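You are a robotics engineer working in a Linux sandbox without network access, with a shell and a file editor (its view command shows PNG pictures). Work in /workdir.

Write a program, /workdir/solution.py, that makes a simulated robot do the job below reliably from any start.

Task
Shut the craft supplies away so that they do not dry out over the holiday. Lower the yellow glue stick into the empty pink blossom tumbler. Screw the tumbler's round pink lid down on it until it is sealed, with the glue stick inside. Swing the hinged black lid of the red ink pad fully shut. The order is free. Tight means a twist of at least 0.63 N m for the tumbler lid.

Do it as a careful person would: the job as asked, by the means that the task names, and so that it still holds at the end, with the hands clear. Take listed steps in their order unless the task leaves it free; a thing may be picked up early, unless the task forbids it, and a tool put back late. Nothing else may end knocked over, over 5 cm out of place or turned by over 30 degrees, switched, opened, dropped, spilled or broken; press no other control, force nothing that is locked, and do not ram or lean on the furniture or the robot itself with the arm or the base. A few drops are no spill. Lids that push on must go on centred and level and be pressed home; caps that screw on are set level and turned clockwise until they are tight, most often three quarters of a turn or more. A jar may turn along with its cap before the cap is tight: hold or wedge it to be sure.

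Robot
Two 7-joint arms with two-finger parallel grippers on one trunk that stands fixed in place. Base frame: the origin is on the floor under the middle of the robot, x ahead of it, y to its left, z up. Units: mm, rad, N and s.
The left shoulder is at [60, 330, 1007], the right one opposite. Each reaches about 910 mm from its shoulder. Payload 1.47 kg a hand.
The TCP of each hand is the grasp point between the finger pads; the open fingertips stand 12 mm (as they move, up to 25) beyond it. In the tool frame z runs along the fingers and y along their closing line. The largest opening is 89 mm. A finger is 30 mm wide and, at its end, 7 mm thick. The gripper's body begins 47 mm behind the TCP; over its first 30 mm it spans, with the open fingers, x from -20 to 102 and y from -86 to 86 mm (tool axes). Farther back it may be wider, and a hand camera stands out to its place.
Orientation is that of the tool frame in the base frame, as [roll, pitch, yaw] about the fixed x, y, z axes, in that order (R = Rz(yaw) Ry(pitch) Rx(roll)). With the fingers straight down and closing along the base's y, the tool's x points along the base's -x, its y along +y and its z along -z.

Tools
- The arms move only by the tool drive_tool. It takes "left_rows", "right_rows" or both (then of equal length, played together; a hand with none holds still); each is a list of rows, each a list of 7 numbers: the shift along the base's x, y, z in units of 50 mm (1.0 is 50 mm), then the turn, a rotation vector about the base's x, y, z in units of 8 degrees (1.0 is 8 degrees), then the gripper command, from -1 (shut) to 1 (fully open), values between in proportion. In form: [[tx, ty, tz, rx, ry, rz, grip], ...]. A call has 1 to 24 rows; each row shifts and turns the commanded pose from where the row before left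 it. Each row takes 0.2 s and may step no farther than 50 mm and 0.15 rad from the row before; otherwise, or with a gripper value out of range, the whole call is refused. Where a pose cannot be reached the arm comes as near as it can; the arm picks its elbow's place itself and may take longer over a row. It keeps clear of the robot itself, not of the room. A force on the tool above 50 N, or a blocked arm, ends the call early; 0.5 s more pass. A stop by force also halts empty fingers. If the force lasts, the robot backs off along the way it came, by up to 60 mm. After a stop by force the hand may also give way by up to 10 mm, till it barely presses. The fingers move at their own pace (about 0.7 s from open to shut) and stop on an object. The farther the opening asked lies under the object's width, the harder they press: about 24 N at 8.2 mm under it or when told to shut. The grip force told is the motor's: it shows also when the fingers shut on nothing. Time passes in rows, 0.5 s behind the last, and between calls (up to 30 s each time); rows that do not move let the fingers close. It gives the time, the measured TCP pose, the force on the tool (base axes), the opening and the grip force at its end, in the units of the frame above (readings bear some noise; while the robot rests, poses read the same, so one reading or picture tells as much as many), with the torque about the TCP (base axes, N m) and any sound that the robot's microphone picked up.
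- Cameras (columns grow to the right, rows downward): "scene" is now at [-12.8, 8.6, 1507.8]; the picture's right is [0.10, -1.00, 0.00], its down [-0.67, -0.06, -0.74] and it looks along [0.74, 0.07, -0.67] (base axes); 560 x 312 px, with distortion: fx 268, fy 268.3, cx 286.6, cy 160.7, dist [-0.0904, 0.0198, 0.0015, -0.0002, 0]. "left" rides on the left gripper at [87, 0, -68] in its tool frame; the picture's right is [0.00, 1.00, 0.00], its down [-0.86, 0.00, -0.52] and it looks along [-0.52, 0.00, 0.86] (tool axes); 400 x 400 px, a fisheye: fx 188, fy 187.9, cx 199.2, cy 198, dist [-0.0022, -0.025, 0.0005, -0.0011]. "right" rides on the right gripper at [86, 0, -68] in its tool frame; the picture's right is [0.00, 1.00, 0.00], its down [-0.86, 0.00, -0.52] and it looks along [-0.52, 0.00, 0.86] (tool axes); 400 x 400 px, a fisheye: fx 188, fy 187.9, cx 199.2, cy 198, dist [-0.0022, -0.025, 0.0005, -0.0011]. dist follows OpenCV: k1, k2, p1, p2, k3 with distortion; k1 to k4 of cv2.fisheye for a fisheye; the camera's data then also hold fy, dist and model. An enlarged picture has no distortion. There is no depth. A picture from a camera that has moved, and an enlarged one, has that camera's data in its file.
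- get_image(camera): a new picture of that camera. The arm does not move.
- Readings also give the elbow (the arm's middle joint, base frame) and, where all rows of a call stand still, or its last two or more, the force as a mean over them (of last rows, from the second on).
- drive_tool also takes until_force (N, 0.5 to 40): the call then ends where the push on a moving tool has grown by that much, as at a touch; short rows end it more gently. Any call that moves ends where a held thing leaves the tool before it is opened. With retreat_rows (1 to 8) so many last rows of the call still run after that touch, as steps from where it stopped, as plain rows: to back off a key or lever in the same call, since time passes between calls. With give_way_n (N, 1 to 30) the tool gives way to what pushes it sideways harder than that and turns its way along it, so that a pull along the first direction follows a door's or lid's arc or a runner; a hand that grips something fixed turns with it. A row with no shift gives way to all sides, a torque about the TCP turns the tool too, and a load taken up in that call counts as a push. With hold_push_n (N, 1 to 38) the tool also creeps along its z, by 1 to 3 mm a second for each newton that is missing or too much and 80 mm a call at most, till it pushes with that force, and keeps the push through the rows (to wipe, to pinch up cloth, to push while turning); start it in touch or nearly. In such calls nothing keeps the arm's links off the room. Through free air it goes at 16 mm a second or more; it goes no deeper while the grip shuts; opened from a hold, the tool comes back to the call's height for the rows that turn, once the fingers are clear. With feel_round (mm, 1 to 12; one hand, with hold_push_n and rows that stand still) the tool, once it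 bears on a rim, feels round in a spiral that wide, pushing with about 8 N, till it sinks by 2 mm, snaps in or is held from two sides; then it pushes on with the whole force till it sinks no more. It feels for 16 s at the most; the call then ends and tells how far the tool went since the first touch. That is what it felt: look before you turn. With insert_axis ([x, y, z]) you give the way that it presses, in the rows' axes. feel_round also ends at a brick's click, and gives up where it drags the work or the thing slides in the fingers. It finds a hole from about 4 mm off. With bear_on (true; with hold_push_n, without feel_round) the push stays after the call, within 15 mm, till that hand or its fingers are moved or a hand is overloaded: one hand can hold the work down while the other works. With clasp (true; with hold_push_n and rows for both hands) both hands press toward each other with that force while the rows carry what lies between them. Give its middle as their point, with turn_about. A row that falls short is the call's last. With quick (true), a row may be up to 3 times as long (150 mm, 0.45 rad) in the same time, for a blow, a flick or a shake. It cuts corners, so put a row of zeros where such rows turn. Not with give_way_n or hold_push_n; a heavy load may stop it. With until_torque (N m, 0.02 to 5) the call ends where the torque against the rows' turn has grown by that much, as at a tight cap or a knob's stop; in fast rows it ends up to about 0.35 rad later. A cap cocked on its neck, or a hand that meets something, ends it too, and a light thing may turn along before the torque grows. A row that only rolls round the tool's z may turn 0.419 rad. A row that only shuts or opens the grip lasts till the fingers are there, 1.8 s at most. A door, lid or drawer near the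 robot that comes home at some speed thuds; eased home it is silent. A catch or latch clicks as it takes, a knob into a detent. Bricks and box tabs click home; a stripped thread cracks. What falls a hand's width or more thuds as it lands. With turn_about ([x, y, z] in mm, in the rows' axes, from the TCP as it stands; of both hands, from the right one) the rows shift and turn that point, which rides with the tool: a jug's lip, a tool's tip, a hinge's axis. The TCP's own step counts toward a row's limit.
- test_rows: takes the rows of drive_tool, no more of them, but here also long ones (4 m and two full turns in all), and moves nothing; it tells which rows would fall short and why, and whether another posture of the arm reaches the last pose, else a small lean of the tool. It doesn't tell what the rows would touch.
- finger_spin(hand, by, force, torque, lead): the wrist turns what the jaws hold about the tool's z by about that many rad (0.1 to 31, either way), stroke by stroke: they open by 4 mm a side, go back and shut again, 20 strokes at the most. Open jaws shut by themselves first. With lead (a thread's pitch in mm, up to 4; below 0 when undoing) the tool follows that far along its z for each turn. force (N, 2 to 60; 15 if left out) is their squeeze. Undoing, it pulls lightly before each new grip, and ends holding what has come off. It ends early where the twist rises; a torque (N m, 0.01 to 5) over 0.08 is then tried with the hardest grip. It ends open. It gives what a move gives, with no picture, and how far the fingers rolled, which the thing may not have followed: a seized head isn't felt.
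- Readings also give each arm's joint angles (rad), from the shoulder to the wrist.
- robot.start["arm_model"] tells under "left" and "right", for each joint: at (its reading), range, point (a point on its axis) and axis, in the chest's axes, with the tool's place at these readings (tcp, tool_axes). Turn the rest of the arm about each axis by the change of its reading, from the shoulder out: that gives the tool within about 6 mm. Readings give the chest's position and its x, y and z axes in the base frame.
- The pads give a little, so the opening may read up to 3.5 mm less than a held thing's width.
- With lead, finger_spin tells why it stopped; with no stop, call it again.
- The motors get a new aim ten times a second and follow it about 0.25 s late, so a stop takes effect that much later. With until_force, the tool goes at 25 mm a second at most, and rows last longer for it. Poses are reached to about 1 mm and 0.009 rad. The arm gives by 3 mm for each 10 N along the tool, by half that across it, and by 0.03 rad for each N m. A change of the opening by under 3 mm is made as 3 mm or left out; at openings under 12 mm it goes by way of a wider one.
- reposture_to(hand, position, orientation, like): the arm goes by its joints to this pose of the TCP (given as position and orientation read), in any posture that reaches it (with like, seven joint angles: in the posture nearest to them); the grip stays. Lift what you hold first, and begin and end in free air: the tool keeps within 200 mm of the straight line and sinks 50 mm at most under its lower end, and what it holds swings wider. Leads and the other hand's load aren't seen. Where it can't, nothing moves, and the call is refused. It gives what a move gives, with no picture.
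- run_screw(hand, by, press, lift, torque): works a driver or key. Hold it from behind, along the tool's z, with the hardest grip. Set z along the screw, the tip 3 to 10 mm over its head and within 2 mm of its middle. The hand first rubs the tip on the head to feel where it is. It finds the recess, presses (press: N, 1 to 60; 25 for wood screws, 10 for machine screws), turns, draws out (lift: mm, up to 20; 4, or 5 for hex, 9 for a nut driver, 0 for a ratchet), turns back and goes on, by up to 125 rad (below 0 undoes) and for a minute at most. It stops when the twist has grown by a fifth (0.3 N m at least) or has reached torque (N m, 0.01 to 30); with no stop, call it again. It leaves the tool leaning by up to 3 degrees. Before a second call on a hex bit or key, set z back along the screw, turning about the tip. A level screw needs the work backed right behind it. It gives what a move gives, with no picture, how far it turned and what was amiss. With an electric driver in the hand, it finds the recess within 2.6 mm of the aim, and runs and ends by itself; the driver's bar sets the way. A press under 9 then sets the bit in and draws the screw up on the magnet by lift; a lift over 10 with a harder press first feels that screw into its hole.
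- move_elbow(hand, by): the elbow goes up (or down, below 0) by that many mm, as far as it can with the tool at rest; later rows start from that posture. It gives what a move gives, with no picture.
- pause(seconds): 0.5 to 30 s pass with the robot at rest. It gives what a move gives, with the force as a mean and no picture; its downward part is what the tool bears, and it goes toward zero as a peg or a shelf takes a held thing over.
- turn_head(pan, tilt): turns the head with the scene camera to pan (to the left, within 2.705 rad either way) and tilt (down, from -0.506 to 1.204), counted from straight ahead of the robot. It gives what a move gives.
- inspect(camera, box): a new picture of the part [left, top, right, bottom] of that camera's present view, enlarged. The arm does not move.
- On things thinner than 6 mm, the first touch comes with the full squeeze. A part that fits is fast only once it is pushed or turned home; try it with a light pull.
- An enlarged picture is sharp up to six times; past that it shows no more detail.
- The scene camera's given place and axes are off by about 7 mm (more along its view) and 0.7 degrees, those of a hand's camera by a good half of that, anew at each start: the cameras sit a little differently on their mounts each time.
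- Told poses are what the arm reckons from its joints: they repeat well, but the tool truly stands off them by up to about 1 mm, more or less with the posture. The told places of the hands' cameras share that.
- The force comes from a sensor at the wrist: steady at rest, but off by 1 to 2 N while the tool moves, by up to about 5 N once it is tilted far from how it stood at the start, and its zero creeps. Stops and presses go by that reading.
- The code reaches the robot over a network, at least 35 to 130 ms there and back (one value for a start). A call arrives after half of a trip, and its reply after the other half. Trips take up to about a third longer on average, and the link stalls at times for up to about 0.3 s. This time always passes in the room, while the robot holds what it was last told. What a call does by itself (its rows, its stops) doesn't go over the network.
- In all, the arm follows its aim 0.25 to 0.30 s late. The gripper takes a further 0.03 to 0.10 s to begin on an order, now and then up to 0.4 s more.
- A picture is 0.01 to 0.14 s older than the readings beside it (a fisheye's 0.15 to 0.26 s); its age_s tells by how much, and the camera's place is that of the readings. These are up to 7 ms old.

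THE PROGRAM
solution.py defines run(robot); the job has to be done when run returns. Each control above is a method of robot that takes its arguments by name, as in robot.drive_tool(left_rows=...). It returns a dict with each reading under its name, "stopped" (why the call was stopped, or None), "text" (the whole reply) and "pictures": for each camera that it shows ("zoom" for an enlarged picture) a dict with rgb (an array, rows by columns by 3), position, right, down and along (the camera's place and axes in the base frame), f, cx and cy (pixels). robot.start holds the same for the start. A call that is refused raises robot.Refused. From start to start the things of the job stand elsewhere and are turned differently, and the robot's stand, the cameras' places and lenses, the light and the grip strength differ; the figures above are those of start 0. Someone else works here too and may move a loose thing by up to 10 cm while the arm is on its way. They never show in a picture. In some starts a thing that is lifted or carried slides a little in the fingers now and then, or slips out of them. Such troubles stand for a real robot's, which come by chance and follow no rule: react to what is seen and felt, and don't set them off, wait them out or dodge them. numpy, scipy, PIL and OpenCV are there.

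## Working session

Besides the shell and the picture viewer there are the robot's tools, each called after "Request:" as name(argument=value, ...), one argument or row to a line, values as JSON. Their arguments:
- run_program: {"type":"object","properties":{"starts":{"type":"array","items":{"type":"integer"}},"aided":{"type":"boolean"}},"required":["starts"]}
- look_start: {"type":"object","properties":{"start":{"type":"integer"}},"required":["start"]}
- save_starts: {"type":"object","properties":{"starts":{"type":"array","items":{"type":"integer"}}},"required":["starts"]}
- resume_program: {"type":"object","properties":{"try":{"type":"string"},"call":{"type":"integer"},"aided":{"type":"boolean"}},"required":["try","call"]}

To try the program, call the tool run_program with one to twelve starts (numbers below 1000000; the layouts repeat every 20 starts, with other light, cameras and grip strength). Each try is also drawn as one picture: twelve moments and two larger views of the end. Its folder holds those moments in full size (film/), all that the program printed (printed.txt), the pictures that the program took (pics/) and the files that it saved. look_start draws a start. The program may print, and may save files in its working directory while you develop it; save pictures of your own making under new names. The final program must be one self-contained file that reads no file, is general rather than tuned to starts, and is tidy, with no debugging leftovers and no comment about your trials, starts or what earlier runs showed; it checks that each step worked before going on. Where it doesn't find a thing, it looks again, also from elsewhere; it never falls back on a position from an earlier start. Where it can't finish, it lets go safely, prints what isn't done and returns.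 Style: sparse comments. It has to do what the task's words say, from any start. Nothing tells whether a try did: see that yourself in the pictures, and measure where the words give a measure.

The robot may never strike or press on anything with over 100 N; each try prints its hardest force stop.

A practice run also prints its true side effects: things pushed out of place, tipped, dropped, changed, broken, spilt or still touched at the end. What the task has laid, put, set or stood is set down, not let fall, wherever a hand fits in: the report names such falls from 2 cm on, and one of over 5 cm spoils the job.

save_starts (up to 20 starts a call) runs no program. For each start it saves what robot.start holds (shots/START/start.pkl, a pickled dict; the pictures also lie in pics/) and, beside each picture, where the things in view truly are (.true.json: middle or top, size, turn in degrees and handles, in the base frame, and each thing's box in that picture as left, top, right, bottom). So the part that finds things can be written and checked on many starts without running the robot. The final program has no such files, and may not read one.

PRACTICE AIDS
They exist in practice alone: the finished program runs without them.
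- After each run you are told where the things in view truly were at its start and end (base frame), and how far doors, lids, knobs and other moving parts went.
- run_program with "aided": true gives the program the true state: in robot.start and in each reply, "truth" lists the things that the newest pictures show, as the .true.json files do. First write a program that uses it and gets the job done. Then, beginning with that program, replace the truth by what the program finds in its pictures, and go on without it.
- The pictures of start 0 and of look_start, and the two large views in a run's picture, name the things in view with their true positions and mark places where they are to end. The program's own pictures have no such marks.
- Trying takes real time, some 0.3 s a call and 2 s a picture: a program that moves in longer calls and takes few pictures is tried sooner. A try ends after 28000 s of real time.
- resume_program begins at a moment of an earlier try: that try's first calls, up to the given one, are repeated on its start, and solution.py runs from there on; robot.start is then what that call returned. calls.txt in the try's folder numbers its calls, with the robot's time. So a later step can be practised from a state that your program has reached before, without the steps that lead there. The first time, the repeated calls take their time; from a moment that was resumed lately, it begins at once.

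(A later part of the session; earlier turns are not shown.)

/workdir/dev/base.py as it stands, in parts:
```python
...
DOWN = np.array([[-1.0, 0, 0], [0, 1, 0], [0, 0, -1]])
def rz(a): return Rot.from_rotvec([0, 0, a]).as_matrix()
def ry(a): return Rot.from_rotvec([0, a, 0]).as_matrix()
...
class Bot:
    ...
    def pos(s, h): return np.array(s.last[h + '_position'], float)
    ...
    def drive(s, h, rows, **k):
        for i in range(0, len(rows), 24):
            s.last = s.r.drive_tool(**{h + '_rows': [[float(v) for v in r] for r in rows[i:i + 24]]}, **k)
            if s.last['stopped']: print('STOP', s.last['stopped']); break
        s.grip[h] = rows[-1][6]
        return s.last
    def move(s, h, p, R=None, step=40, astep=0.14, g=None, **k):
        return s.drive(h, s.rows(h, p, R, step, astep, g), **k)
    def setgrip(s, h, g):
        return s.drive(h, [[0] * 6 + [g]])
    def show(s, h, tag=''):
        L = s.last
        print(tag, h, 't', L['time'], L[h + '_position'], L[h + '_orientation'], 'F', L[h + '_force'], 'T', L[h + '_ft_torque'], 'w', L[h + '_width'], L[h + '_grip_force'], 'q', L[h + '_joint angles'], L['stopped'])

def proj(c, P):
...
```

View /workdir/pics/a.png

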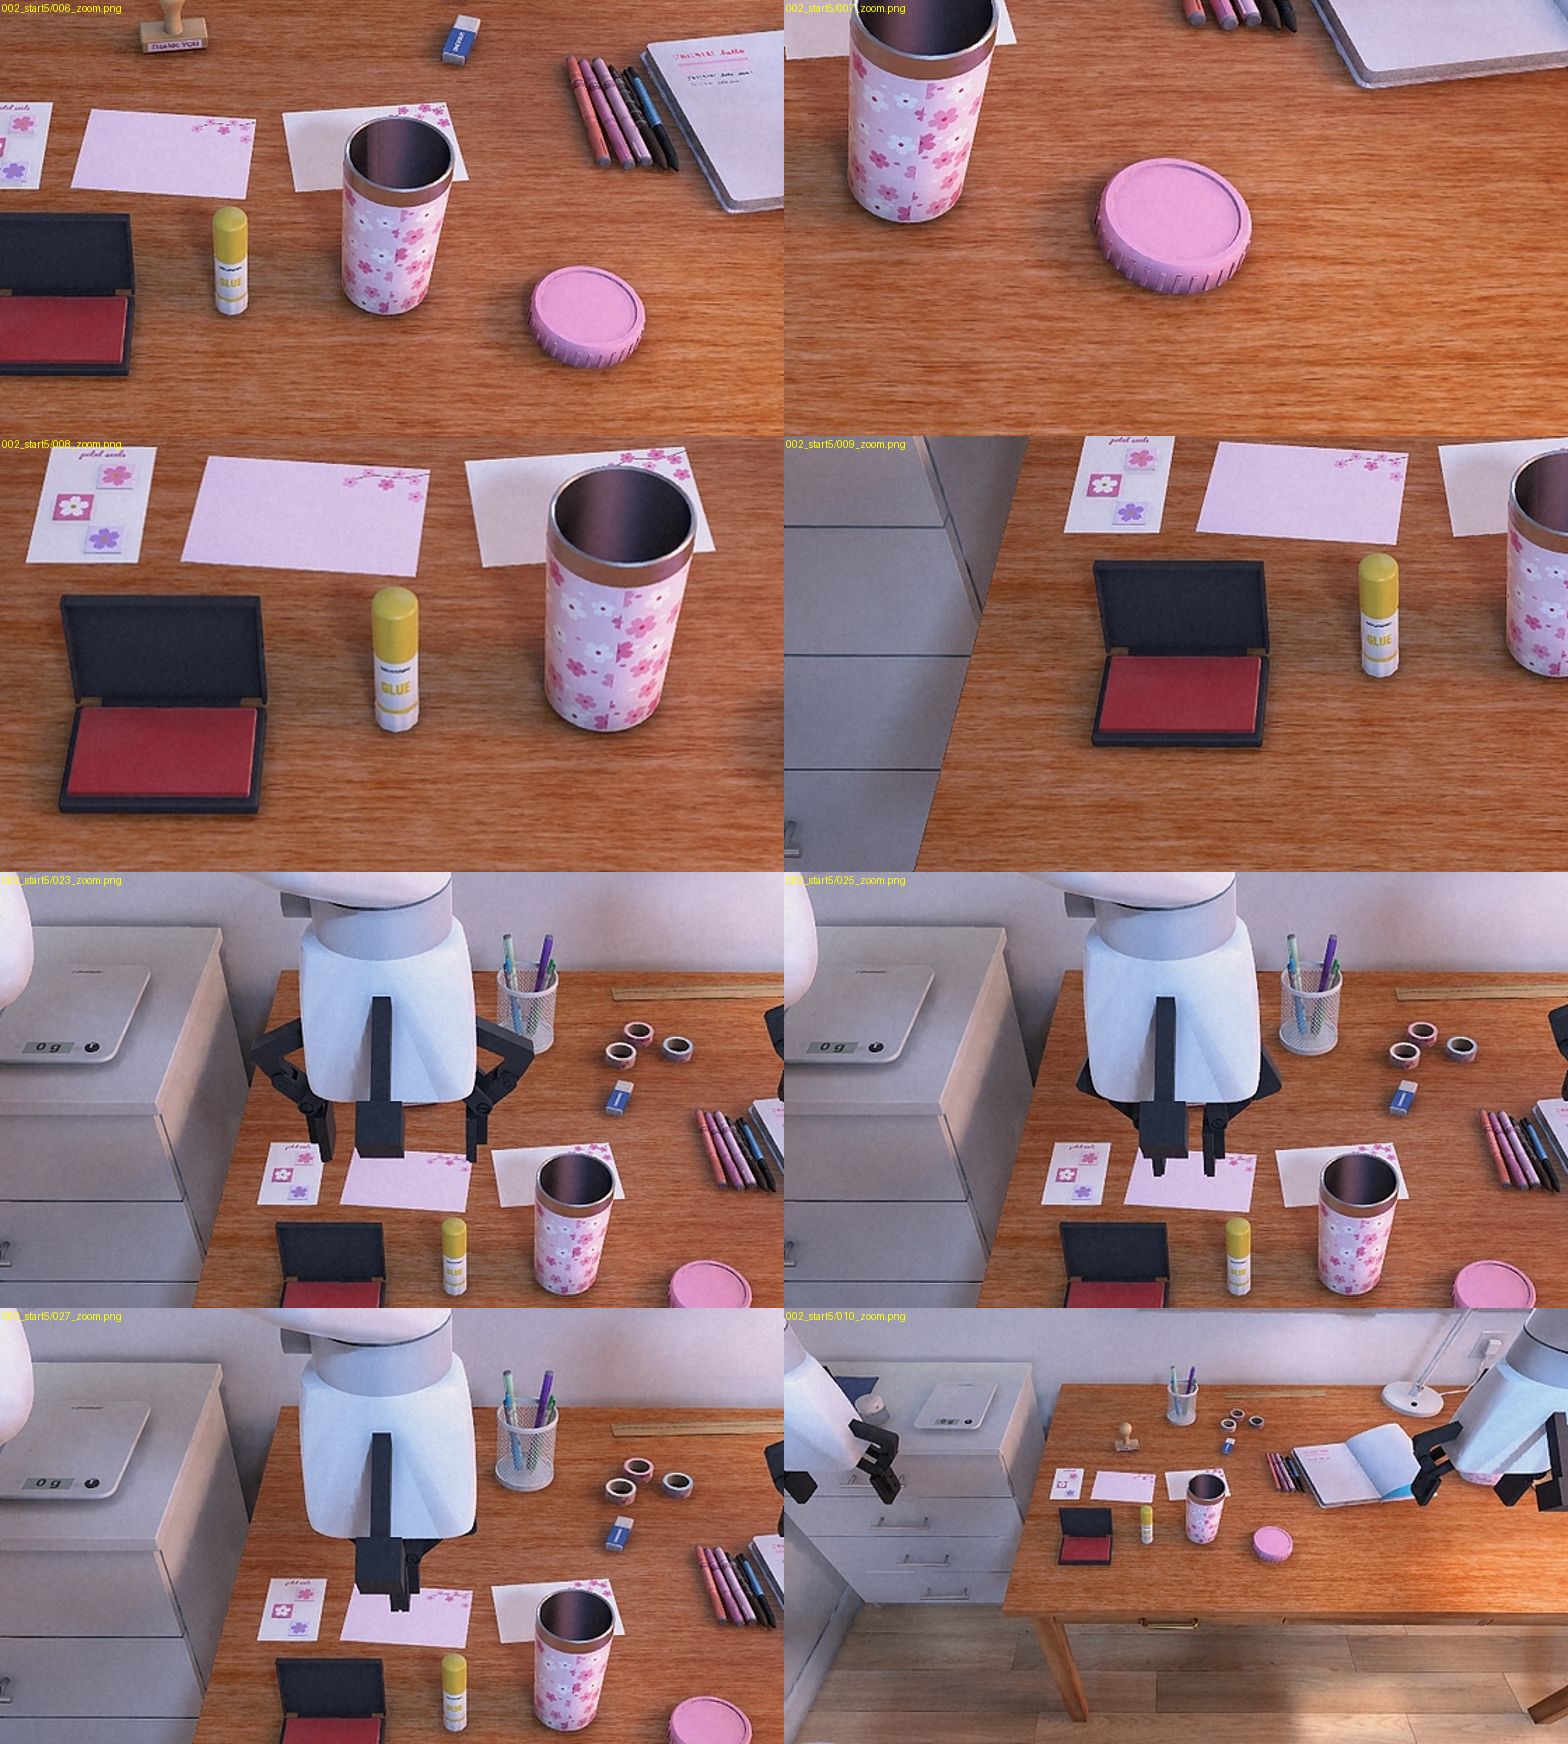

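View /workdir/pics/b.png

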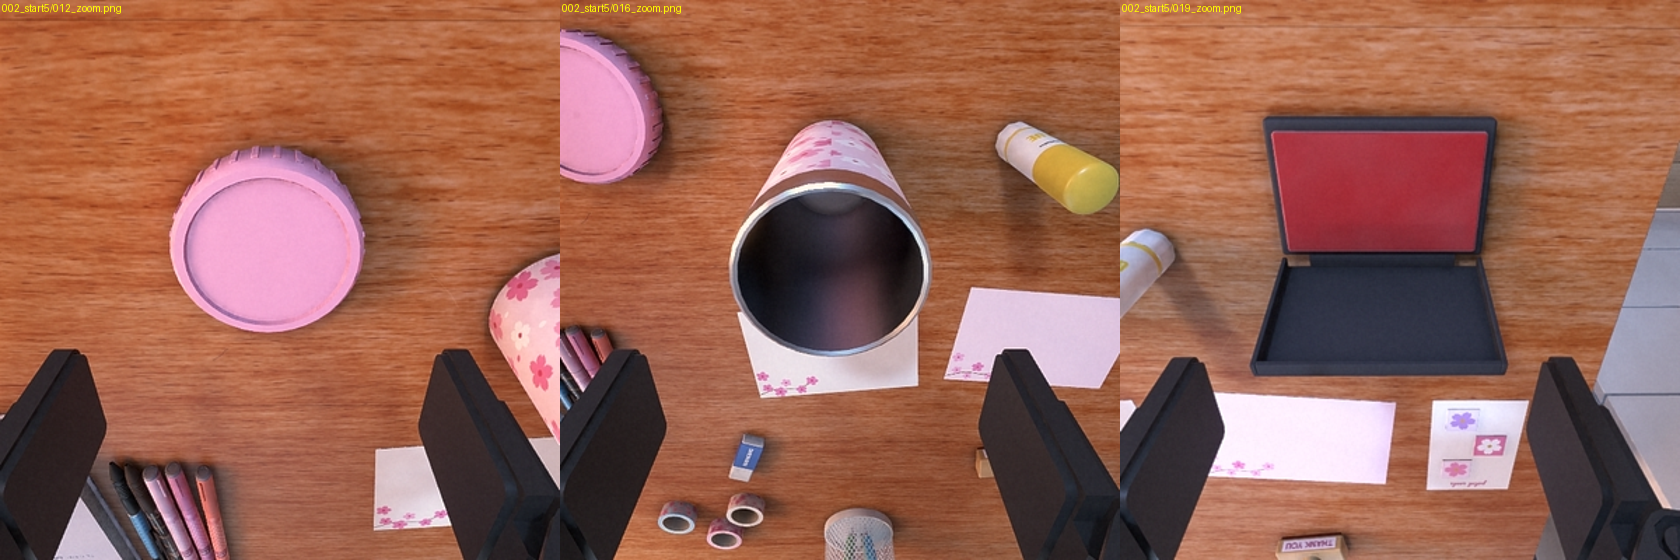

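```bash
cd /workdir; cat >> dev/base.py <<'EOF'

class Kin:
    def __init__(s, start, h):
        m = start['arm_model'][h]
        C = np.array(start['chest axes']).T; o = np.array(start['chest position'])
        s.at = np.array(m['at']); s.lim = np.array(m['range'])
        s.pt = np.array(m['point']) @ C.T + o
        s.ax = np.array(m['axis']) @ C.T; s.ax /= np.linalg.norm(s.ax, axis=1)[:, None]
        s.tcp = C @ np.array(m['tcp']) + o
        s.R0 = C @ np.array(m['tool_axes']).T
    def fk(s, q):
        R = np.eye(3); t = np.zeros(3); P = []; A = []
        Rs = Rot.from_rotvec(s.ax * (q - s.at)[:, None]).as_matrix()
        for i in range(7):
            P.append(R @ s.pt[i] + t); A.append(R @ s.ax[i])
            t = t + R @ (s.pt[i] - Rs[i] @ s.pt[i]); R = R @ Rs[i]
        return R @ s.tcp + t, R @ s.R0, np.array(P), np.array(A)
    def ik(s, p, R, q0, n=80, margin=0.05):
        q = np.array(q0, float)
        for _ in range(n):
            x, Rq, P, A = s.fk(q)
            e = np.r_[(p - x) / 300, Rot.from_matrix(R @ Rq.T).as_rotvec()]
            if np.linalg.norm(e) < 1e-3: return q, True
            J = np.r_[np.cross(A, x - P).T / 300, A.T]
            dq = J.T @ np.linalg.solve(J @ J.T + 1e-3 * np.eye(6), e)
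            q = np.clip(q + dq * min(1, 0.3 / np.abs(dq).max()), s.lim[:, 0] + margin, s.lim[:, 1] - margin)
        return q, False
EOF
cat > dev/k.py <<'EOF'
import sys; sys.path.insert(0,'dev')
from base import *
np.set_printoptions(precision=3,suppress=True,linewidth=150)
st=pickle.load(open('shots/5/start.pkl','rb'))
for h in ('left','right'):
    k=Kin(st,h)
    print(h,k.fk(np.zeros(7)))
k=Kin(st,'right')
print(k.fk(np.array([2.892, -0.771, -2.154, 1.302, -0.63, 1.389, -2.435]))[:2])
for z in (760,850,900,1000):
  for lean in (0,10,20,30,40):
    q=np.array([0,0.3,0,1.5,0,1.2,-2.6]); best=None
    for d in range(600,950,5):
        q,ok=k.ik(np.array([60+d,-330,z]),rz(-0.5)@ry(0)@DOWN if lean==0 else ry(-np.radians(lean))@rz(-0.5)@DOWN,q)
        if not ok: break
        best=(d,q.copy())
    print(z,lean,best)
EOF
python3 dev/k.py
```

```text
left (array([ -40.994,  329.95 , 1889.203]), array([[-1., -0.,  0.],
       [ 0., -1., -0.],
       [ 0., -0.,  1.]]), array([[  59.966,  329.988, 1007.   ],
       [  59.966,  329.988, 1007.   ],
       [  59.991,  330.043, 1300.02 ],
       [ 112.518,  329.979, 1299.937],
       [  34.927,  330.028, 1642.381],
       [  34.927,  330.028, 1642.381],
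       [ -41.074,  329.969, 1739.403]]), array([[ 0.,  0., -1.],
       [ 0.,  1.,  0.],
       [-0.,  0., -1.],
       [ 0.,  1., -0.],
       [-0., -0., -1.],
       [ 0.,  1., -0.],
       [-0.,  0., -1.]]))
right (array([ -41.162, -330.054, 1889.351]), array([[-1., -0., -0.],
       [ 0., -1.,  0.],
       [-0.,  0.,  1.]]), array([[  59.834, -330.012, 1007.   ],
       [  59.834, -330.012, 1007.   ],
       [  59.842, -330.05 , 1300.041],
       [ 112.321, -330.082, 1300.008],
       [  34.77 , -330.   , 1642.547],
       [  34.77 , -330.   , 1642.547],
       [ -41.175, -329.992, 1739.551]]), array([[ 0.,  0.,  1.],
       [ 0.,  1.,  0.],
       [-0.,  0.,  1.],
       [ 0.,  1., -0.],
       [-0.,  0.,  1.],
       [ 0.,  1., -0.],
       [-0.,  0.,  1.]]))
(array([ 640.4  , -101.257,  950.369]), array([[-1.   , -0.001, -0.001],
       [-0.001,  1.   ,  0.003],
       [ 0.001,  0.003, -1.   ]]))
760 0 (725, array([-0.001,  1.378,  0.003,  0.428, -0.003,  1.334, -2.641]))
760 10 (765, array([-0.001,  1.351,  0.004,  0.527, -0.004,  1.088, -2.641]))
760 20 (800, array([-0.001,  1.346,  0.005,  0.605, -0.006,  0.841, -2.64 ]))
760 30 (830, array([-0.002,  1.382,  0.007,  0.626, -0.01 ,  0.61 , -2.638]))
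760 40 (855, array([-0.004,  1.475,  0.013,  0.555, -0.019,  0.413, -2.634]))
850 0 (715, array([-0.001,  1.139,  0.003,  0.612, -0.003,  1.39 , -2.641]))
850 10 (760, array([-0.001,  1.184,  0.003,  0.578, -0.003,  1.204, -2.641]))
850 20 (800, array([-0.001,  1.215,  0.004,  0.59 , -0.004,  0.988, -2.64 ]))
850 30 (835, array([-0.001,  1.263,  0.005,  0.588, -0.006,  0.767, -2.64 ]))
850 40 (865, array([-0.003,  1.374,  0.01 ,  0.484, -0.013,  0.585, -2.638]))
900 0 (705, array([-0.001,  1.047,  0.003,  0.637, -0.003,  1.458, -2.641]))
900 10 (755, array([-0.001,  1.189,  0.003,  0.427, -0.003,  1.351, -2.641]))
900 20 (795, array([-0.001,  1.15 ,  0.003,  0.566, -0.003,  1.076, -2.641]))
900 30 (830, array([-0.001,  1.16 ,  0.003,  0.633, -0.004,  0.824, -2.64 ]))
900 40 (865, array([-0.001,  1.331,  0.007,  0.422, -0.008,  0.691, -2.64 ]))
1000 0 (675, array([-0.001,  0.897,  0.004,  0.614, -0.003,  1.631, -2.641]))
1000 10 (725, array([-0.001,  0.954,  0.004,  0.562, -0.003,  1.45 , -2.641]))
1000 20 (770, array([-0.001,  0.97 ,  0.003,  0.603, -0.003,  1.219, -2.641]))
1000 30 (815, array([-0.   ,  1.077,  0.002,  0.499, -0.002,  1.042, -2.641]))
1000 40 (850, array([-0.   ,  1.101,  0.001,  0.557, -0.001,  0.785, -2.641]))
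```

```bash
cd /workdir; cat dev/base.py > solution.py; cat >> solution.py <<'EOF'

def truth(robot, cam='scene', names=('ink pad lid', 'ink pad', 'glue stick', 'blossom tumbler', 'tumbler lid')):
    r = robot.get_image(camera=cam)
    for t in r.get('truth', []):
        if t['name'] in names: print('    ', t['name'], t['centre'], t.get('now'), t.get('yaw'), t.get('tilt'), t.get('foot_top_z'))

def zoom(robot, P, w=30):
    c = robot.get_image(camera='scene')['pictures']['scene']
    u, v = proj(c, P)[0]
    r = robot.inspect(camera='scene', box=[int(u - w), int(v - w), int(u + w), int(v + w)])
    for t in r.get('truth', []):
        if t['name'] in ('ink pad lid', 'ink pad', 'glue stick', 'blossom tumbler', 'tumbler lid'): print('    ', t['name'], t['centre'], t.get('now'), t.get('yaw'), t.get('tilt'), t.get('foot_top_z'))

def run(robot):
    b = Bot(robot)
    b.move('right', [400, -350, 1100], DOWN)
    robot.turn_head(pan=0.0, tilt=0.85)
    R = rz(0.0) @ DOWN
    b.move('left', [680, 150, 900], R, g=-0.2); b.show('left')
    b.move('left', [675, 150, 825], R); b.show('left')
    piv = np.array([621., 150, 748])
    for a in (100, 90, 80, 70, 60, 45, 30, 15):
        a = np.radians(a)
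        e = piv + 52 * np.array([-np.cos(a), 0, np.sin(a)]) + 9 * np.array([np.sin(a), 0, np.cos(a)])
        b.move('left', e + [15, 0, 24], R, step=5); b.show('left', round(np.degrees(a)))
        zoom(robot, [600, 150, 770])
    b.move('left', [575, 150, 795], R, step=5)
    b.move('left', [575, 150, 765], R, step=2, until_force=4); print(b.last['text']); zoom(robot, [600, 150, 770])
    b.move('left', b.pos('left') - [0, 0, 10], R, step=1, until_force=15); print(b.last['text']); zoom(robot, [600, 150, 770])
    b.move('left', [575, 150, 900], R, g=0.3); zoom(robot, [600, 150, 770])
    # glue
    b.move('left', [620, 20, 900], R)
    b.move('left', [620, 20, 837 + 25 - 14], R, step=20); b.move('left', [620, 20, 837 + 25 - 14], R); b.show('left')
    b.setgrip('left', -1); b.show('left', 'gripped'); zoom(robot, [620, 20, 820], 40); robot.get_image(camera='left')
    b.move('left', [620, 20, 1005], R); b.show('left'); robot.get_image(camera='left')
    b.move('left', [640, -100, 1005], R); b.move('left', [640, -100, 1005], R); b.show('left'); robot.get_image(camera='left')
    b.move('left', [640, -100, 910], R, step=20); b.show('left'); robot.get_image(camera='left')
    b.move('left', [640, -100, 840], R, step=3, until_force=4); b.show('left'); print(b.last['text']); zoom(robot, [640, -100, 880], 30); robot.get_image(camera='left')
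    robot.pause(seconds=0.5)
EOF
```

```text
(no output)
```

Request:
run_program(
  starts=[5],
  aided=true,
)

```text
start 5: the program ran to its end; ended at 49 s after 59 calls; force stops 0; side effects: tumbler tipped; tumbler was pushed out of place; glue is still touched; picture: runs/003_start5/film.png
truly, at the start (base frame, mm): glue stick middle [620.0, 20.0, 788.0], turned -90.0 degrees; tumbler top [640.0, -100.0, 744.0], turned -90.0 degrees; blossom tumbler middle [640.0, -100.0, 811.0], turned -90.0 degrees; ink pad lid middle [634.0, 150.0, 784.0], turned to 100.6 degrees (shut 0.0, open 180.0); tumbler lid middle [600.0, -250.0, 751.0], turned -90.0 degrees
truly, at the end (base frame, mm): glue stick middle [639.0, -97.0, 789.0], turned -90.0 degrees; blossom tumbler middle [744.0, -176.0, 776.0], turned -163.0 degrees; ink pad lid middle [585.0, 148.0, 755.0], turned to -0.0 degrees (shut 0.0, open 180.0); white postcard middle [800.0, -100.0, 740.0], turned -84.0 degrees; tumbler lid middle [571.0, -260.0, 751.0], turned -92.0 degrees; left desk drawer middle [649.0, -29.0, 653.0], slid to 0.0 (shut 0.0, open 330.0); pink postcard middle [790.0, 80.0, 740.0], turned -95.0 degrees; coral felt pen cap middle [795.0, -295.0, 746.0], turned -87.0 degrees; ink pad middle [586.0, 148.0, 747.0], turned -90.0 degrees; rose highlighter cap middle [791.0, -314.0, 746.0], turned -83.0 degrees; pale pink highlighter cap middle [794.0, -329.0, 745.0], turned -82.0 degrees; brown gel pen tip middle [771.0, -346.0, 746.0], slid to -0.0 (shut 0.0, open 4.0); coral felt pen middle [851.0, -292.0, 745.0], turned -87.0 degrees; rose highlighter middle [847.0, -307.0, 745.0], turned -83.0 degrees; brown gel pen middle [830.0, -337.0, 745.0], turned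 -81.0 degrees; pale pink highlighter middle [850.0, -322.0, 745.0], turned -82.0 degrees
truly, parts that move: ink pad lid turns from 0 (shut) to 180 (open) degrees: 100.6 at the start, -0 to 100.6 on the way, -0 at the end; left desk drawer slides from 0 (shut) to 330 (open) mm: 0 at the start, 0 to 0 on the way, 0 at the end; brown gel pen tip slides from 0 (shut) to 4 (open) mm: -0 at the start, -0 to -0 on the way, -0 at the end
40.0, -100.0, 811.0] None -90.0 0 [740.0, 882.0]
     ink pad lid [585.0, 148.0, 755.0] -0.0 None None None
     ink pad [586.0, 148.0, 747.0] None -90.0 0 [740.0, 754.0]
     tumbler lid [600.0, -250.0, 751.0] None -90.0 0 [740.0, 763.0]
 left t 31.9 [619.1, 20.6, 1005.9] [3.14, 0.002, -3.138] F [0.0, 0.0, 0.4] T [0.0, 0.0, 0.0] w 24.9 28.1 q [0.661, 0.637, -0.264, 1.058, 0.155, 1.464, -2.707] None
 left t 34.3 [628.7, -40.2, 1004.0] [-3.136, 0.003, 3.14] F [0.0, 0.2, -0.3] T [-0.03, 0.0, 0.0] w 24.9 28.0 q [0.614, 1.033, -0.204, 0.361, 0.182, 1.749, -2.602] None
 left t 35.3 [630.7, -55.0, 978.7] [-3.136, 0.003, 3.138] F [0.0, 0.8, -0.8] T [-0.02, 0.03, 0.01] w 24.9 27.3 q [0.632, 1.033, -0.168, 0.435, 0.147, 1.672, -2.583] None
STOP stopped in row 1 (left hand): the force on the tool changed by as much as was asked; the commanded pose now lies on the row's line, as far along as the tool got
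 left t 47.4 [638.9, -97.3, 847.4] [3.138, 0.005, 3.138] F [0.4, 0.5, 0.6] T [0.0, 0.05, 0.0] w 24.9 28.1 q [0.658, 1.264, -0.106, 0.393, 0.096, 1.485, -2.525] stopped in row 1 (left hand): the force on the tool changed by as much as was asked; the commanded pose now lies on the row's line, as far along as the tool got
time: 47.4
left_position: [638.9, -97.3, 847.4]
left_orientation: [3.138, 0.005, 3.138]
left_force: [0.4, 0.5, 0.6]
left_ft_torque: [0.0, 0.05, 0.0]
left_width: 24.9
left_grip_force: 28.1
left_joint angles: [0.658, 1.264, -0.106, 0.393, 0.096, 1.485, -2.525]
left_elbow: [296.9, 154.1, 1046.3]
right_position: [399.8, -350.3, 1099.5]
right_orientation: [3.142, 0.0, 3.141]
right_force: [0.0, 0.0, 0.0]
right_ft_torque: [0.0, 0.01, -0.01]
right_width: 88.7
right_grip_force: 0.1
right_joint angles: [1.061, -0.723, -0.735, 2.07, -0.461, 1.642, -2.712]
right_elbow: [9.8, -491.0, 1251.9]
left joints allow a turn about the tool's z of: [0.524, -5.585]
chest position: [-0.1, -0.0, 1007.0]
chest axes: [[1.0, 0.0, 0.0], [0.0, 1.0, 0.0], [0.0, 0.0, 1.0]]
head pan, tilt: [0.002, 0.85]
stopped in row 1 (left hand): the force on the tool changed by as much as was asked; the commanded pose now lies on the row's line, as far along as the tool got
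     glue stick [639.0, -97.0, 789.0] None -90.0 0 [740.0, 837.0]
     blossom tumbler [744.0, -176.0, 776.0] None -163.0 88 [720.0, 833.0]
     ink pad lid [585.0, 148.0, 755.0] -0.0 None None None
     tumbler lid [571.0, -260.0, 751.0] None -92.0 0 [740.0, 763.0]
     ink pad [586.0, 148.0, 747.0] None -90.0 0 [740.0, 754.0]
```

```bash
cd /workdir; grep -v -E "^(right_|chest|head|left_(el|joint|ori|grip|width))" runs/003_start5/printed.txt | cut -c1-190 | grep -v -E "tumbler|glue" | head -80; ls runs/003_start5/pics/*.png | xargs -n1 basename | tr '\n' ' '
```

```text
 left t 5.9 [680.8, 150.2, 900.9] [-3.14, -0.002, 3.14] F [0.3, -0.1, 0.4] T [-0.01, 0.05, 0.01] w 36.0 0.0 q [0.639, 0.744, -0.55, 1.267, 0.386, 1.236, -3.061] None
 left t 6.9 [675.3, 150.4, 824.9] [-3.14, 0.002, -3.141] F [0.5, -0.2, 0.7] T [0.02, 0.06, 0.0] w 36.0 0.0 q [0.616, 0.785, -0.468, 1.401, 0.379, 1.042, -3.067] None
100 left t 8.5 [653.0, 149.7, 820.3] [3.142, 0.004, -3.141] F [0.4, 0.0, -0.1] T [0.0, 0.06, -0.01] w 36.0 0.1 q [0.613, 0.703, -0.41, 1.534, 0.316, 0.969, -3.032] None
     ink pad lid [631.0, 150.0, 785.0] 96.9 None None None
     ink pad [584.0, 150.0, 747.0] None -90.0 0 [740.0, 754.0]
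90 left t 9.7 [645.2, 150.0, 824.2] [3.142, -0.002, -3.141] F [-0.3, -0.1, 0.5] T [0.01, -0.02, 0.01] w 36.0 0.0 q [0.623, 0.674, -0.412, 1.569, 0.309, 0.965, -3.028] None
     ink pad lid [627.0, 150.0, 786.0] 90.3 None None None
     ink pad [584.0, 150.0, 747.0] None -90.0 0 [740.0, 754.0]
80 left t 10.8 [635.9, 149.9, 824.7] [3.142, -0.003, -3.141] F [-0.1, 0.0, 0.0] T [0.0, -0.02, 0.0] w 36.0 0.0 q [0.635, 0.646, -0.412, 1.614, 0.302, 0.951, -3.023] None
     ink pad lid [621.0, 150.0, 786.0] 80.5 None None None
     ink pad [584.0, 150.0, 747.0] None -90.0 0 [740.0, 754.0]
70 left t 12.0 [626.7, 150.5, 824.4] [-3.141, 0.003, -3.14] F [-0.1, 0.3, 0.0] T [-0.03, -0.02, 0.0] w 36.0 0.0 q [0.651, 0.613, -0.415, 1.672, 0.295, 0.916, -3.018] None
     ink pad lid [614.0, 150.0, 786.0] 70.6 None None None
     ink pad [584.0, 150.0, 747.0] None -90.0 0 [740.0, 754.0]
60 left t 13.1 [617.4, 149.5, 821.4] [-3.141, 0.003, -3.141] F [0.1, 0.0, 0.0] T [0.0, 0.02, 0.0] w 36.0 0.0 q [0.663, 0.59, -0.414, 1.717, 0.29, 0.894, -3.011] None
     ink pad lid [607.0, 150.0, 784.0] 59.6 None None None
     ink pad [584.0, 150.0, 747.0] None -90.0 0 [740.0, 754.0]
45 left t 14.4 [605.8, 149.7, 815.0] [3.133, -0.005, -3.141] F [0.1, 0.0, -0.2] T [0.0, 0.02, 0.0] w 36.0 0.1 q [0.677, 0.572, -0.414, 1.761, 0.279, 0.874, -3.0] None
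     ink pad lid [584.0, 150.0, 757.0] 3.9 None None None
     ink pad [584.0, 150.0, 747.0] None -90.0 0 [740.0, 754.0]
30 left t 15.7 [596.2, 150.5, 805.7] [-3.142, 0.003, 3.135] F [-0.1, 0.1, 0.2] T [-0.01, -0.01, 0.0] w 36.0 0.1 q [0.682, 0.553, -0.405, 1.824, 0.284, 0.819, -3.012] None
     ink pad lid [584.0, 150.0, 757.0] 3.1 None None None
     ink pad [584.0, 150.0, 747.0] None -90.0 0 [740.0, 754.0]
15 left t 17.1 [587.3, 149.3, 794.0] [3.142, 0.003, -3.14] F [0.1, 0.2, 0.0] T [-0.03, 0.02, 0.0] w 36.0 0.1 q [0.689, 0.55, -0.398, 1.866, 0.29, 0.778, -3.002] None
     ink pad lid [584.0, 150.0, 757.0] 3.1 None None None
     ink pad [584.0, 150.0, 747.0] None -90.0 0 [740.0, 754.0]
STOP stopped in row 9 (left hand): the force on the tool changed by as much as was asked; the commanded pose now lies on the row's line, as far along as the tool got
time: 20.7
left_position: [575.7, 149.6, 783.3]
left_force: [0.1, -0.1, 0.0]
left_ft_torque: [0.0, 0.01, 0.0]
left joints allow a turn about the tool's z of: [0.873, -6.283]
heard: click
stopped in row 9 (left hand): the force on the tool changed by as much as was asked; the commanded pose now lies on the row's line, as far along as the tool got
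     ink pad lid [584.0, 149.0, 755.0] -0.0 None None None
     ink pad [585.0, 149.0, 747.0] None -90.0 0 [740.0, 754.0]
STOP stopped in row 10 (left hand): the force on the tool changed by as much as was asked; the commanded pose now lies on the row's line, as far along as the tool got
time: 24.0
left_position: [576.3, 149.7, 781.8]
left_force: [-0.5, -0.4, 3.0]
left_ft_torque: [0.05, 0.09, 0.01]
left joints allow a turn about the tool's z of: [0.873, -6.283]
stopped in row 10 (left hand): the force on the tool changed by as much as was asked; the commanded pose now lies on the row's line, as far along as the tool got
     ink pad lid [585.0, 148.0, 755.0] -0.0 None None None
     ink pad [586.0, 148.0, 747.0] None -90.0 0 [740.0, 754.0]
     ink pad lid [585.0, 148.0, 755.0] -0.0 None None None
     ink pad [586.0, 148.0, 747.0] None -90.0 0 [740.0, 754.0]
 left t 29.0 [619.6, 19.5, 847.4] [3.138, -0.002, -3.138] F [0.1, 0.3, 0.2] T [-0.04, 0.01, 0.0] w 57.7 0.0 q [0.714, 0.721, -0.29, 1.388, 0.215, 1.068, -2.749] None
gripped left t 30.2 [619.6, 19.3, 847.4] [3.138, -0.002, -3.138] F [0.0, 0.0, 0.1] T [-0.04, 0.0, 0.0] w 24.9 27.9 q [0.714, 0.721, -0.29, 1.388, 0.215, 1.068, -2.749] None
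     ink pad lid [585.0, 148.0, 755.0] -0.0 None None None
     ink pad [586.0, 148.0, 747.0] None -90.0 0 [740.0, 754.0]
 left t 31.9 [619.1, 20.6, 1005.9] [3.14, 0.002, -3.138] F [0.0, 0.0, 0.4] T [0.0, 0.0, 0.0] w 24.9 28.1 q [0.661, 0.637, -0.264, 1.058, 0.155, 1.464, -2.707] None
 left t 34.3 [628.7, -40.2, 1004.0] [-3.136, 0.003, 3.14] F [0.0, 0.2, -0.3] T [-0.03, 0.0, 0.0] w 24.9 28.0 q [0.614, 1.033, -0.204, 0.361, 0.182, 1.749, -2.602] None
 left t 35.3 [630.7, -55.0, 978.7] [-3.136, 0.003, 3.138] F [0.0, 0.8, -0.8] T [-0.02, 0.03, 0.01] w 24.9 27.3 q [0.632, 1.033, -0.168, 0.435, 0.147, 1.672, -2.583] None
STOP stopped in row 1 (left hand): the force on the tool changed by as much as was asked; the commanded pose now lies on the row's line, as far along as the tool got
 left t 47.4 [638.9, -97.3, 847.4] [3.138, 0.005, 3.138] F [0.4, 0.5, 0.6] T [0.0, 0.05, 0.0] w 24.9 28.1 q [0.658, 1.264, -0.106, 0.393, 0.096, 1.485, -2.525] stopped in row 1 (left hand): 
time: 47.4
left_position: [638.9, -97.3, 847.4]
left_force: [0.4, 0.5, 0.6]
left_ft_torque: [0.0, 0.05, 0.0]
left joints allow a turn about the tool's z of: [0.524, -5.585]
stopped in row 1 (left hand): the force on the tool changed by as much as was asked; the commanded pose now lies on the row's line, as far along as the tool got
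     ink pad lid [585.0, 148.0, 755.0] -0.0 None None None
     ink pad [586.0, 148.0, 747.0] None -90.0 0 [740.0, 754.0]
000_left.png 000_right.png 000_scene.png 007_scene.png 008_zoom.png 010_scene.png 011_zoom.png 013_scene.png 014_zoom.png 016_scene.png 017_zoom.png 019_scene.png 020_zoom.png 022_scene.png 023_zoom.png 025_scene.png 026_zoom.png 028_scene.png 029_zoom.png 032_scene.png 033_zoom.png 035_scene.png 036_zoom.png 038_scene.png 039_zoom.png 044_scene.png 045_zoom.png 046_left.png 048_left.png 051_left.png 054_left.png 060_scene.png 061_zoom.png 062_left.png 
```

```bash
cd /workdir; cat >> dev/base.py <<'EOF'

NAMES = ('ink pad lid', 'ink pad', 'glue stick', 'blossom tumbler', 'tumbler lid')
def tell(r, names=NAMES):
    for t in r.get('truth', []):
        if t['name'] in names: print('    ', t['name'], t['centre'], t.get('now'), t.get('yaw'), t.get('tilt'), t.get('foot_top_z'))

def zoom(robot, P, w=30, names=NAMES):
    c = robot.get_image(camera='scene')['pictures']['scene']
    u, v = proj(c, P)[0]
    tell(robot.inspect(camera='scene', box=[int(u - w), int(v - w), int(u + w), int(v + w)]), names)

def extra(r):
    for l in r['text'].split('\n'):
        if not l.startswith(('left_', 'right_', 'chest', 'head ', 'time')): print('   |', l)
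EOF
cat dev/base.py > solution.py; cat >> solution.py <<'EOF'

def run(robot):
    b = Bot(robot)
    b.move('left', [400, 350, 1100], DOWN)
    robot.turn_head(pan=0.0, tilt=0.85)
    R = rz(0.3) @ DOWN
    h = 'right'
    b.last = robot.reposture_to(hand=h, position=[500, -200, 1050], orientation=list(Rot.from_matrix(R).as_euler('xyz')), like=[0.3, 0.2, 0, 1.5, 0, 1.3, -2.9]); b.show(h, 'repost'); extra(b.last)
    b.move(h, [620, 20, 1000], R, g=0.3); b.show(h)
    for k in range(3):
        b.drive(h, [[0] * 6 + [0.3]]); b.show(h, 'zero')
    for k in range(4):
        b.drive(h, [[0.01] + [0] * 5 + [0.3]]); b.show(h, '+0.5x')
    for k in range(3):
        b.drive(h, [[0, 0, -0.2] + [0] * 3 + [0.3]]); b.show(h, '-10z')
    for k in range(3):
        b.move(h, [620, 20, 900], R); b.show(h, 'abs')
    b.move(h, [620, 20, 837 + 25 - 14], R, step=20); b.show(h)
    b.setgrip(h, -1); b.show(h, 'gripped'); zoom(robot, [620, 20, 820], 40); robot.get_image(camera=h)
    b.move(h, [620, 20, 1000], R); b.show(h); robot.get_image(camera=h)
    b.move(h, [640, -100, 1000], R); b.move(h, [640, -100, 1000], R); b.show(h); robot.get_image(camera=h)
    assert np.linalg.norm(b.pos(h) - [640, -100, 1000]) < 3
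    b.move(h, [640, -100, 915], R, step=20); b.show(h); robot.get_image(camera=h)
    b.move(h, [640, -100, 840], R, step=4, until_force=4); b.show(h); extra(b.last); zoom(robot, [640, -100, 880], 30); robot.get_image(camera=h)
    b.last = robot.pause(seconds=0.5); b.show(h)
    b.setgrip(h, 31 / 44.5 - 1); b.show(h, 'opened'); extra(b.last); zoom(robot, [640, -100, 880], 30)
    b.move(h, b.pos(h) + [0, 0, 110], R, step=15); b.show(h); tell(robot.get_image(camera=h))
    b.move(h, [600, -250, 950], R, g=1); b.show(h)
    b.move(h, [600, -250, 790], R); b.move(h, [600, -250, 785], R); b.show(h); robot.inspect(camera=h, box=[80, 80, 320, 320])
    b.move(h, [600, -250, 757], R, step=2, until_force=3); b.show(h); extra(b.last);  tell(robot.inspect(camera=h, box=[80, 80, 320, 320])); zoom(robot, [600, -250, 770], 30)
    b.setgrip(h, -1); b.show(h, 'gripped'); tell(robot.inspect(camera=h, box=[80, 80, 320, 320]))
    b.move(h, [600, -250, 950], R); b.show(h); tell(robot.inspect(camera=h, box=[80, 80, 320, 320])); zoom(robot, [600, -250, 950], 30)
EOF
```

```text
(no output)
```

Request:
run_program(
  starts=[5],
  aided=true,
)

```text
start 5: the program ran to its end; ended at 47 s after 53 calls; force stops 0; side effects: tumbler tipped; tumbler was pushed out of place; picture: runs/004_start5/film.png
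truly, at the start (base frame, mm): glue stick middle [620.0, 20.0, 788.0], turned -90.0 degrees; tumbler top [640.0, -100.0, 744.0], turned -90.0 degrees; blossom tumbler middle [640.0, -100.0, 811.0], turned -90.0 degrees; ink pad lid middle [634.0, 150.0, 784.0], turned to 100.6 degrees (shut 0.0, open 180.0); tumbler lid middle [600.0, -250.0, 751.0], turned -90.0 degrees
truly, at the end (base frame, mm): glue stick middle [640.0, -100.0, 788.0], turned -90.0 degrees; tumbler top [673.0, -131.0, 774.0], turned -161.0 degrees; blossom tumbler middle [693.0, -195.0, 776.0], turned -161.0 degrees; ink pad lid middle [634.0, 150.0, 784.0], turned to 100.6 degrees (shut 0.0, open 180.0); tumbler lid middle [536.0, -274.0, 751.0], turned -97.0 degrees; coral felt pen cap middle [795.0, -295.0, 746.0], turned -87.0 degrees; rose highlighter cap middle [791.0, -314.0, 746.0], turned -83.0 degrees; pale pink highlighter cap middle [794.0, -329.0, 745.0], turned -82.0 degrees; brown gel pen middle [830.0, -337.0, 745.0], turned -81.0 degrees; blue wave pen middle [828.0, -349.0, 745.0], turned -84.0 degrees; white postcard middle [800.0, -100.0, 740.0], turned -84.0 degrees; rose highlighter middle [847.0, -307.0, 745.0], turned -83.0 degrees; coral felt pen middle [851.0, -292.0, 745.0], turned -87.0 degrees; pale pink highlighter middle [850.0, -322.0, 745.0], turned -82.0 degrees; blossom notebook middle [834.0, -446.0, 747.0], turned -81.0 degrees; left desk drawer middle [649.0, -29.0, 653.0], slid to 0.0 (shut 0.0, open 330.0)
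truly, parts that move: ink pad lid turns from 0 (shut) to 180 (open) degrees: 100.6 at the start, 100.6 to 100.6 on the way, 100.6 at the end; left desk drawer slides from 0 (shut) to 330 (open) mm: 0 at the start, 0 to 0 on the way, 0 at the end; brown gel pen tip slides from 0 (shut) to 4 (open) mm: -0 at the start, -0 to -0 on the way, -0 at the end; brown gel pen clip turns from 0 (shut) to 12 (open) degrees: -0 at the start, -0 to -0 on the way, -0 at the end; blue wave pen clip turns from 0 (shut) to 12 (open) degrees: -0 at the start, -0 to -0 on the way, -0 at the end
161.0 88 [721.0, 831.0]
     ink pad lid [634.0, 150.0, 784.0] 100.6 None None None
     tumbler lid [536.0, -274.0, 751.0] None -97.0 0 [740.0, 763.0]
     ink pad [584.0, 150.0, 747.0] None -90.0 0 [740.0, 754.0]
 right t 36.7 [599.6, -250.6, 950.2] [-3.136, 0.002, -2.836] F [0.3, -0.2, -0.3] T [0.03, 0.04, -0.01] w 88.7 0.1 q [2.274, -1.285, -1.323, 1.656, -1.262, 1.784, -2.588] None
 right t 39.1 [599.4, -250.6, 785.5] [-3.141, 0.003, -2.836] F [0.2, 0.1, 0.0] T [-0.01, 0.04, 0.0] w 88.7 0.1 q [2.218, -1.487, -1.567, 1.824, -1.491, 1.55, -2.546] None
 right t 42.7 [599.9, -250.7, 756.8] [-3.14, 0.003, -2.845] F [0.1, 0.0, -0.2] T [0.0, 0.02, 0.0] w 88.7 0.1 q [2.222, -1.513, -1.62, 1.826, -1.531, 1.506, -2.536] None
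   | right joints allow a turn about the tool's z of: [5.585, -0.524]
     glue stick [640.0, -100.0, 788.0] None -90.0 0 [740.0, 837.0]
     blossom tumbler [693.0, -195.0, 776.0] None -161.0 88 [721.0, 831.0]
     ink pad lid [634.0, 150.0, 784.0] 100.6 None None None
     tumbler lid [536.0, -274.0, 751.0] None -97.0 0 [740.0, 763.0]
     glue stick [640.0, -100.0, 788.0] None -90.0 0 [740.0, 837.0]
     blossom tumbler [693.0, -195.0, 776.0] None -161.0 88 [721.0, 831.0]
     ink pad lid [634.0, 150.0, 784.0] 100.6 None None None
     tumbler lid [536.0, -274.0, 751.0] None -97.0 0 [740.0, 763.0]
gripped right t 44.7 [600.8, -250.5, 764.2] [-3.142, 0.002, -2.843] F [-2.2, -2.0, 11.9] T [-0.11, 0.25, 0.01] w 0.0 22.5 q [2.225, -1.506, -1.607, 1.819, -1.517, 1.517, -2.539] None
     glue stick [640.0, -100.0, 788.0] None -90.0 0 [740.0, 837.0]
     blossom tumbler [693.0, -195.0, 776.0] None -161.0 88 [721.0, 831.0]
     ink pad lid [634.0, 150.0, 784.0] 100.6 None None None
     tumbler lid [536.0, -274.0, 751.0] None -97.0 0 [740.0, 763.0]
 right t 46.4 [598.7, -249.8, 943.3] [3.138, 0.003, -2.845] F [0.0, -0.1, 0.0] T [0.01, 0.01, -0.01] w 0.0 22.5 q [2.264, -1.297, -1.33, 1.676, -1.265, 1.768, -2.576] None
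     glue stick [640.0, -100.0, 788.0] None -90.0 0 [740.0, 837.0]
     blossom tumbler [693.0, -195.0, 776.0] None -161.0 88 [721.0, 831.0]
     ink pad lid [634.0, 150.0, 784.0] 100.6 None None None
     tumbler lid [536.0, -274.0, 751.0] None -97.0 0 [740.0, 763.0]
     glue stick [640.0, -100.0, 788.0] None -90.0 0 [740.0, 837.0]
     blossom tumbler [693.0, -195.0, 776.0] None -161.0 88 [721.0, 831.0]
     ink pad lid [634.0, 150.0, 784.0] 100.6 None None None
     tumbler lid [536.0, -274.0, 751.0] None -97.0 0 [740.0, 763.0]
```

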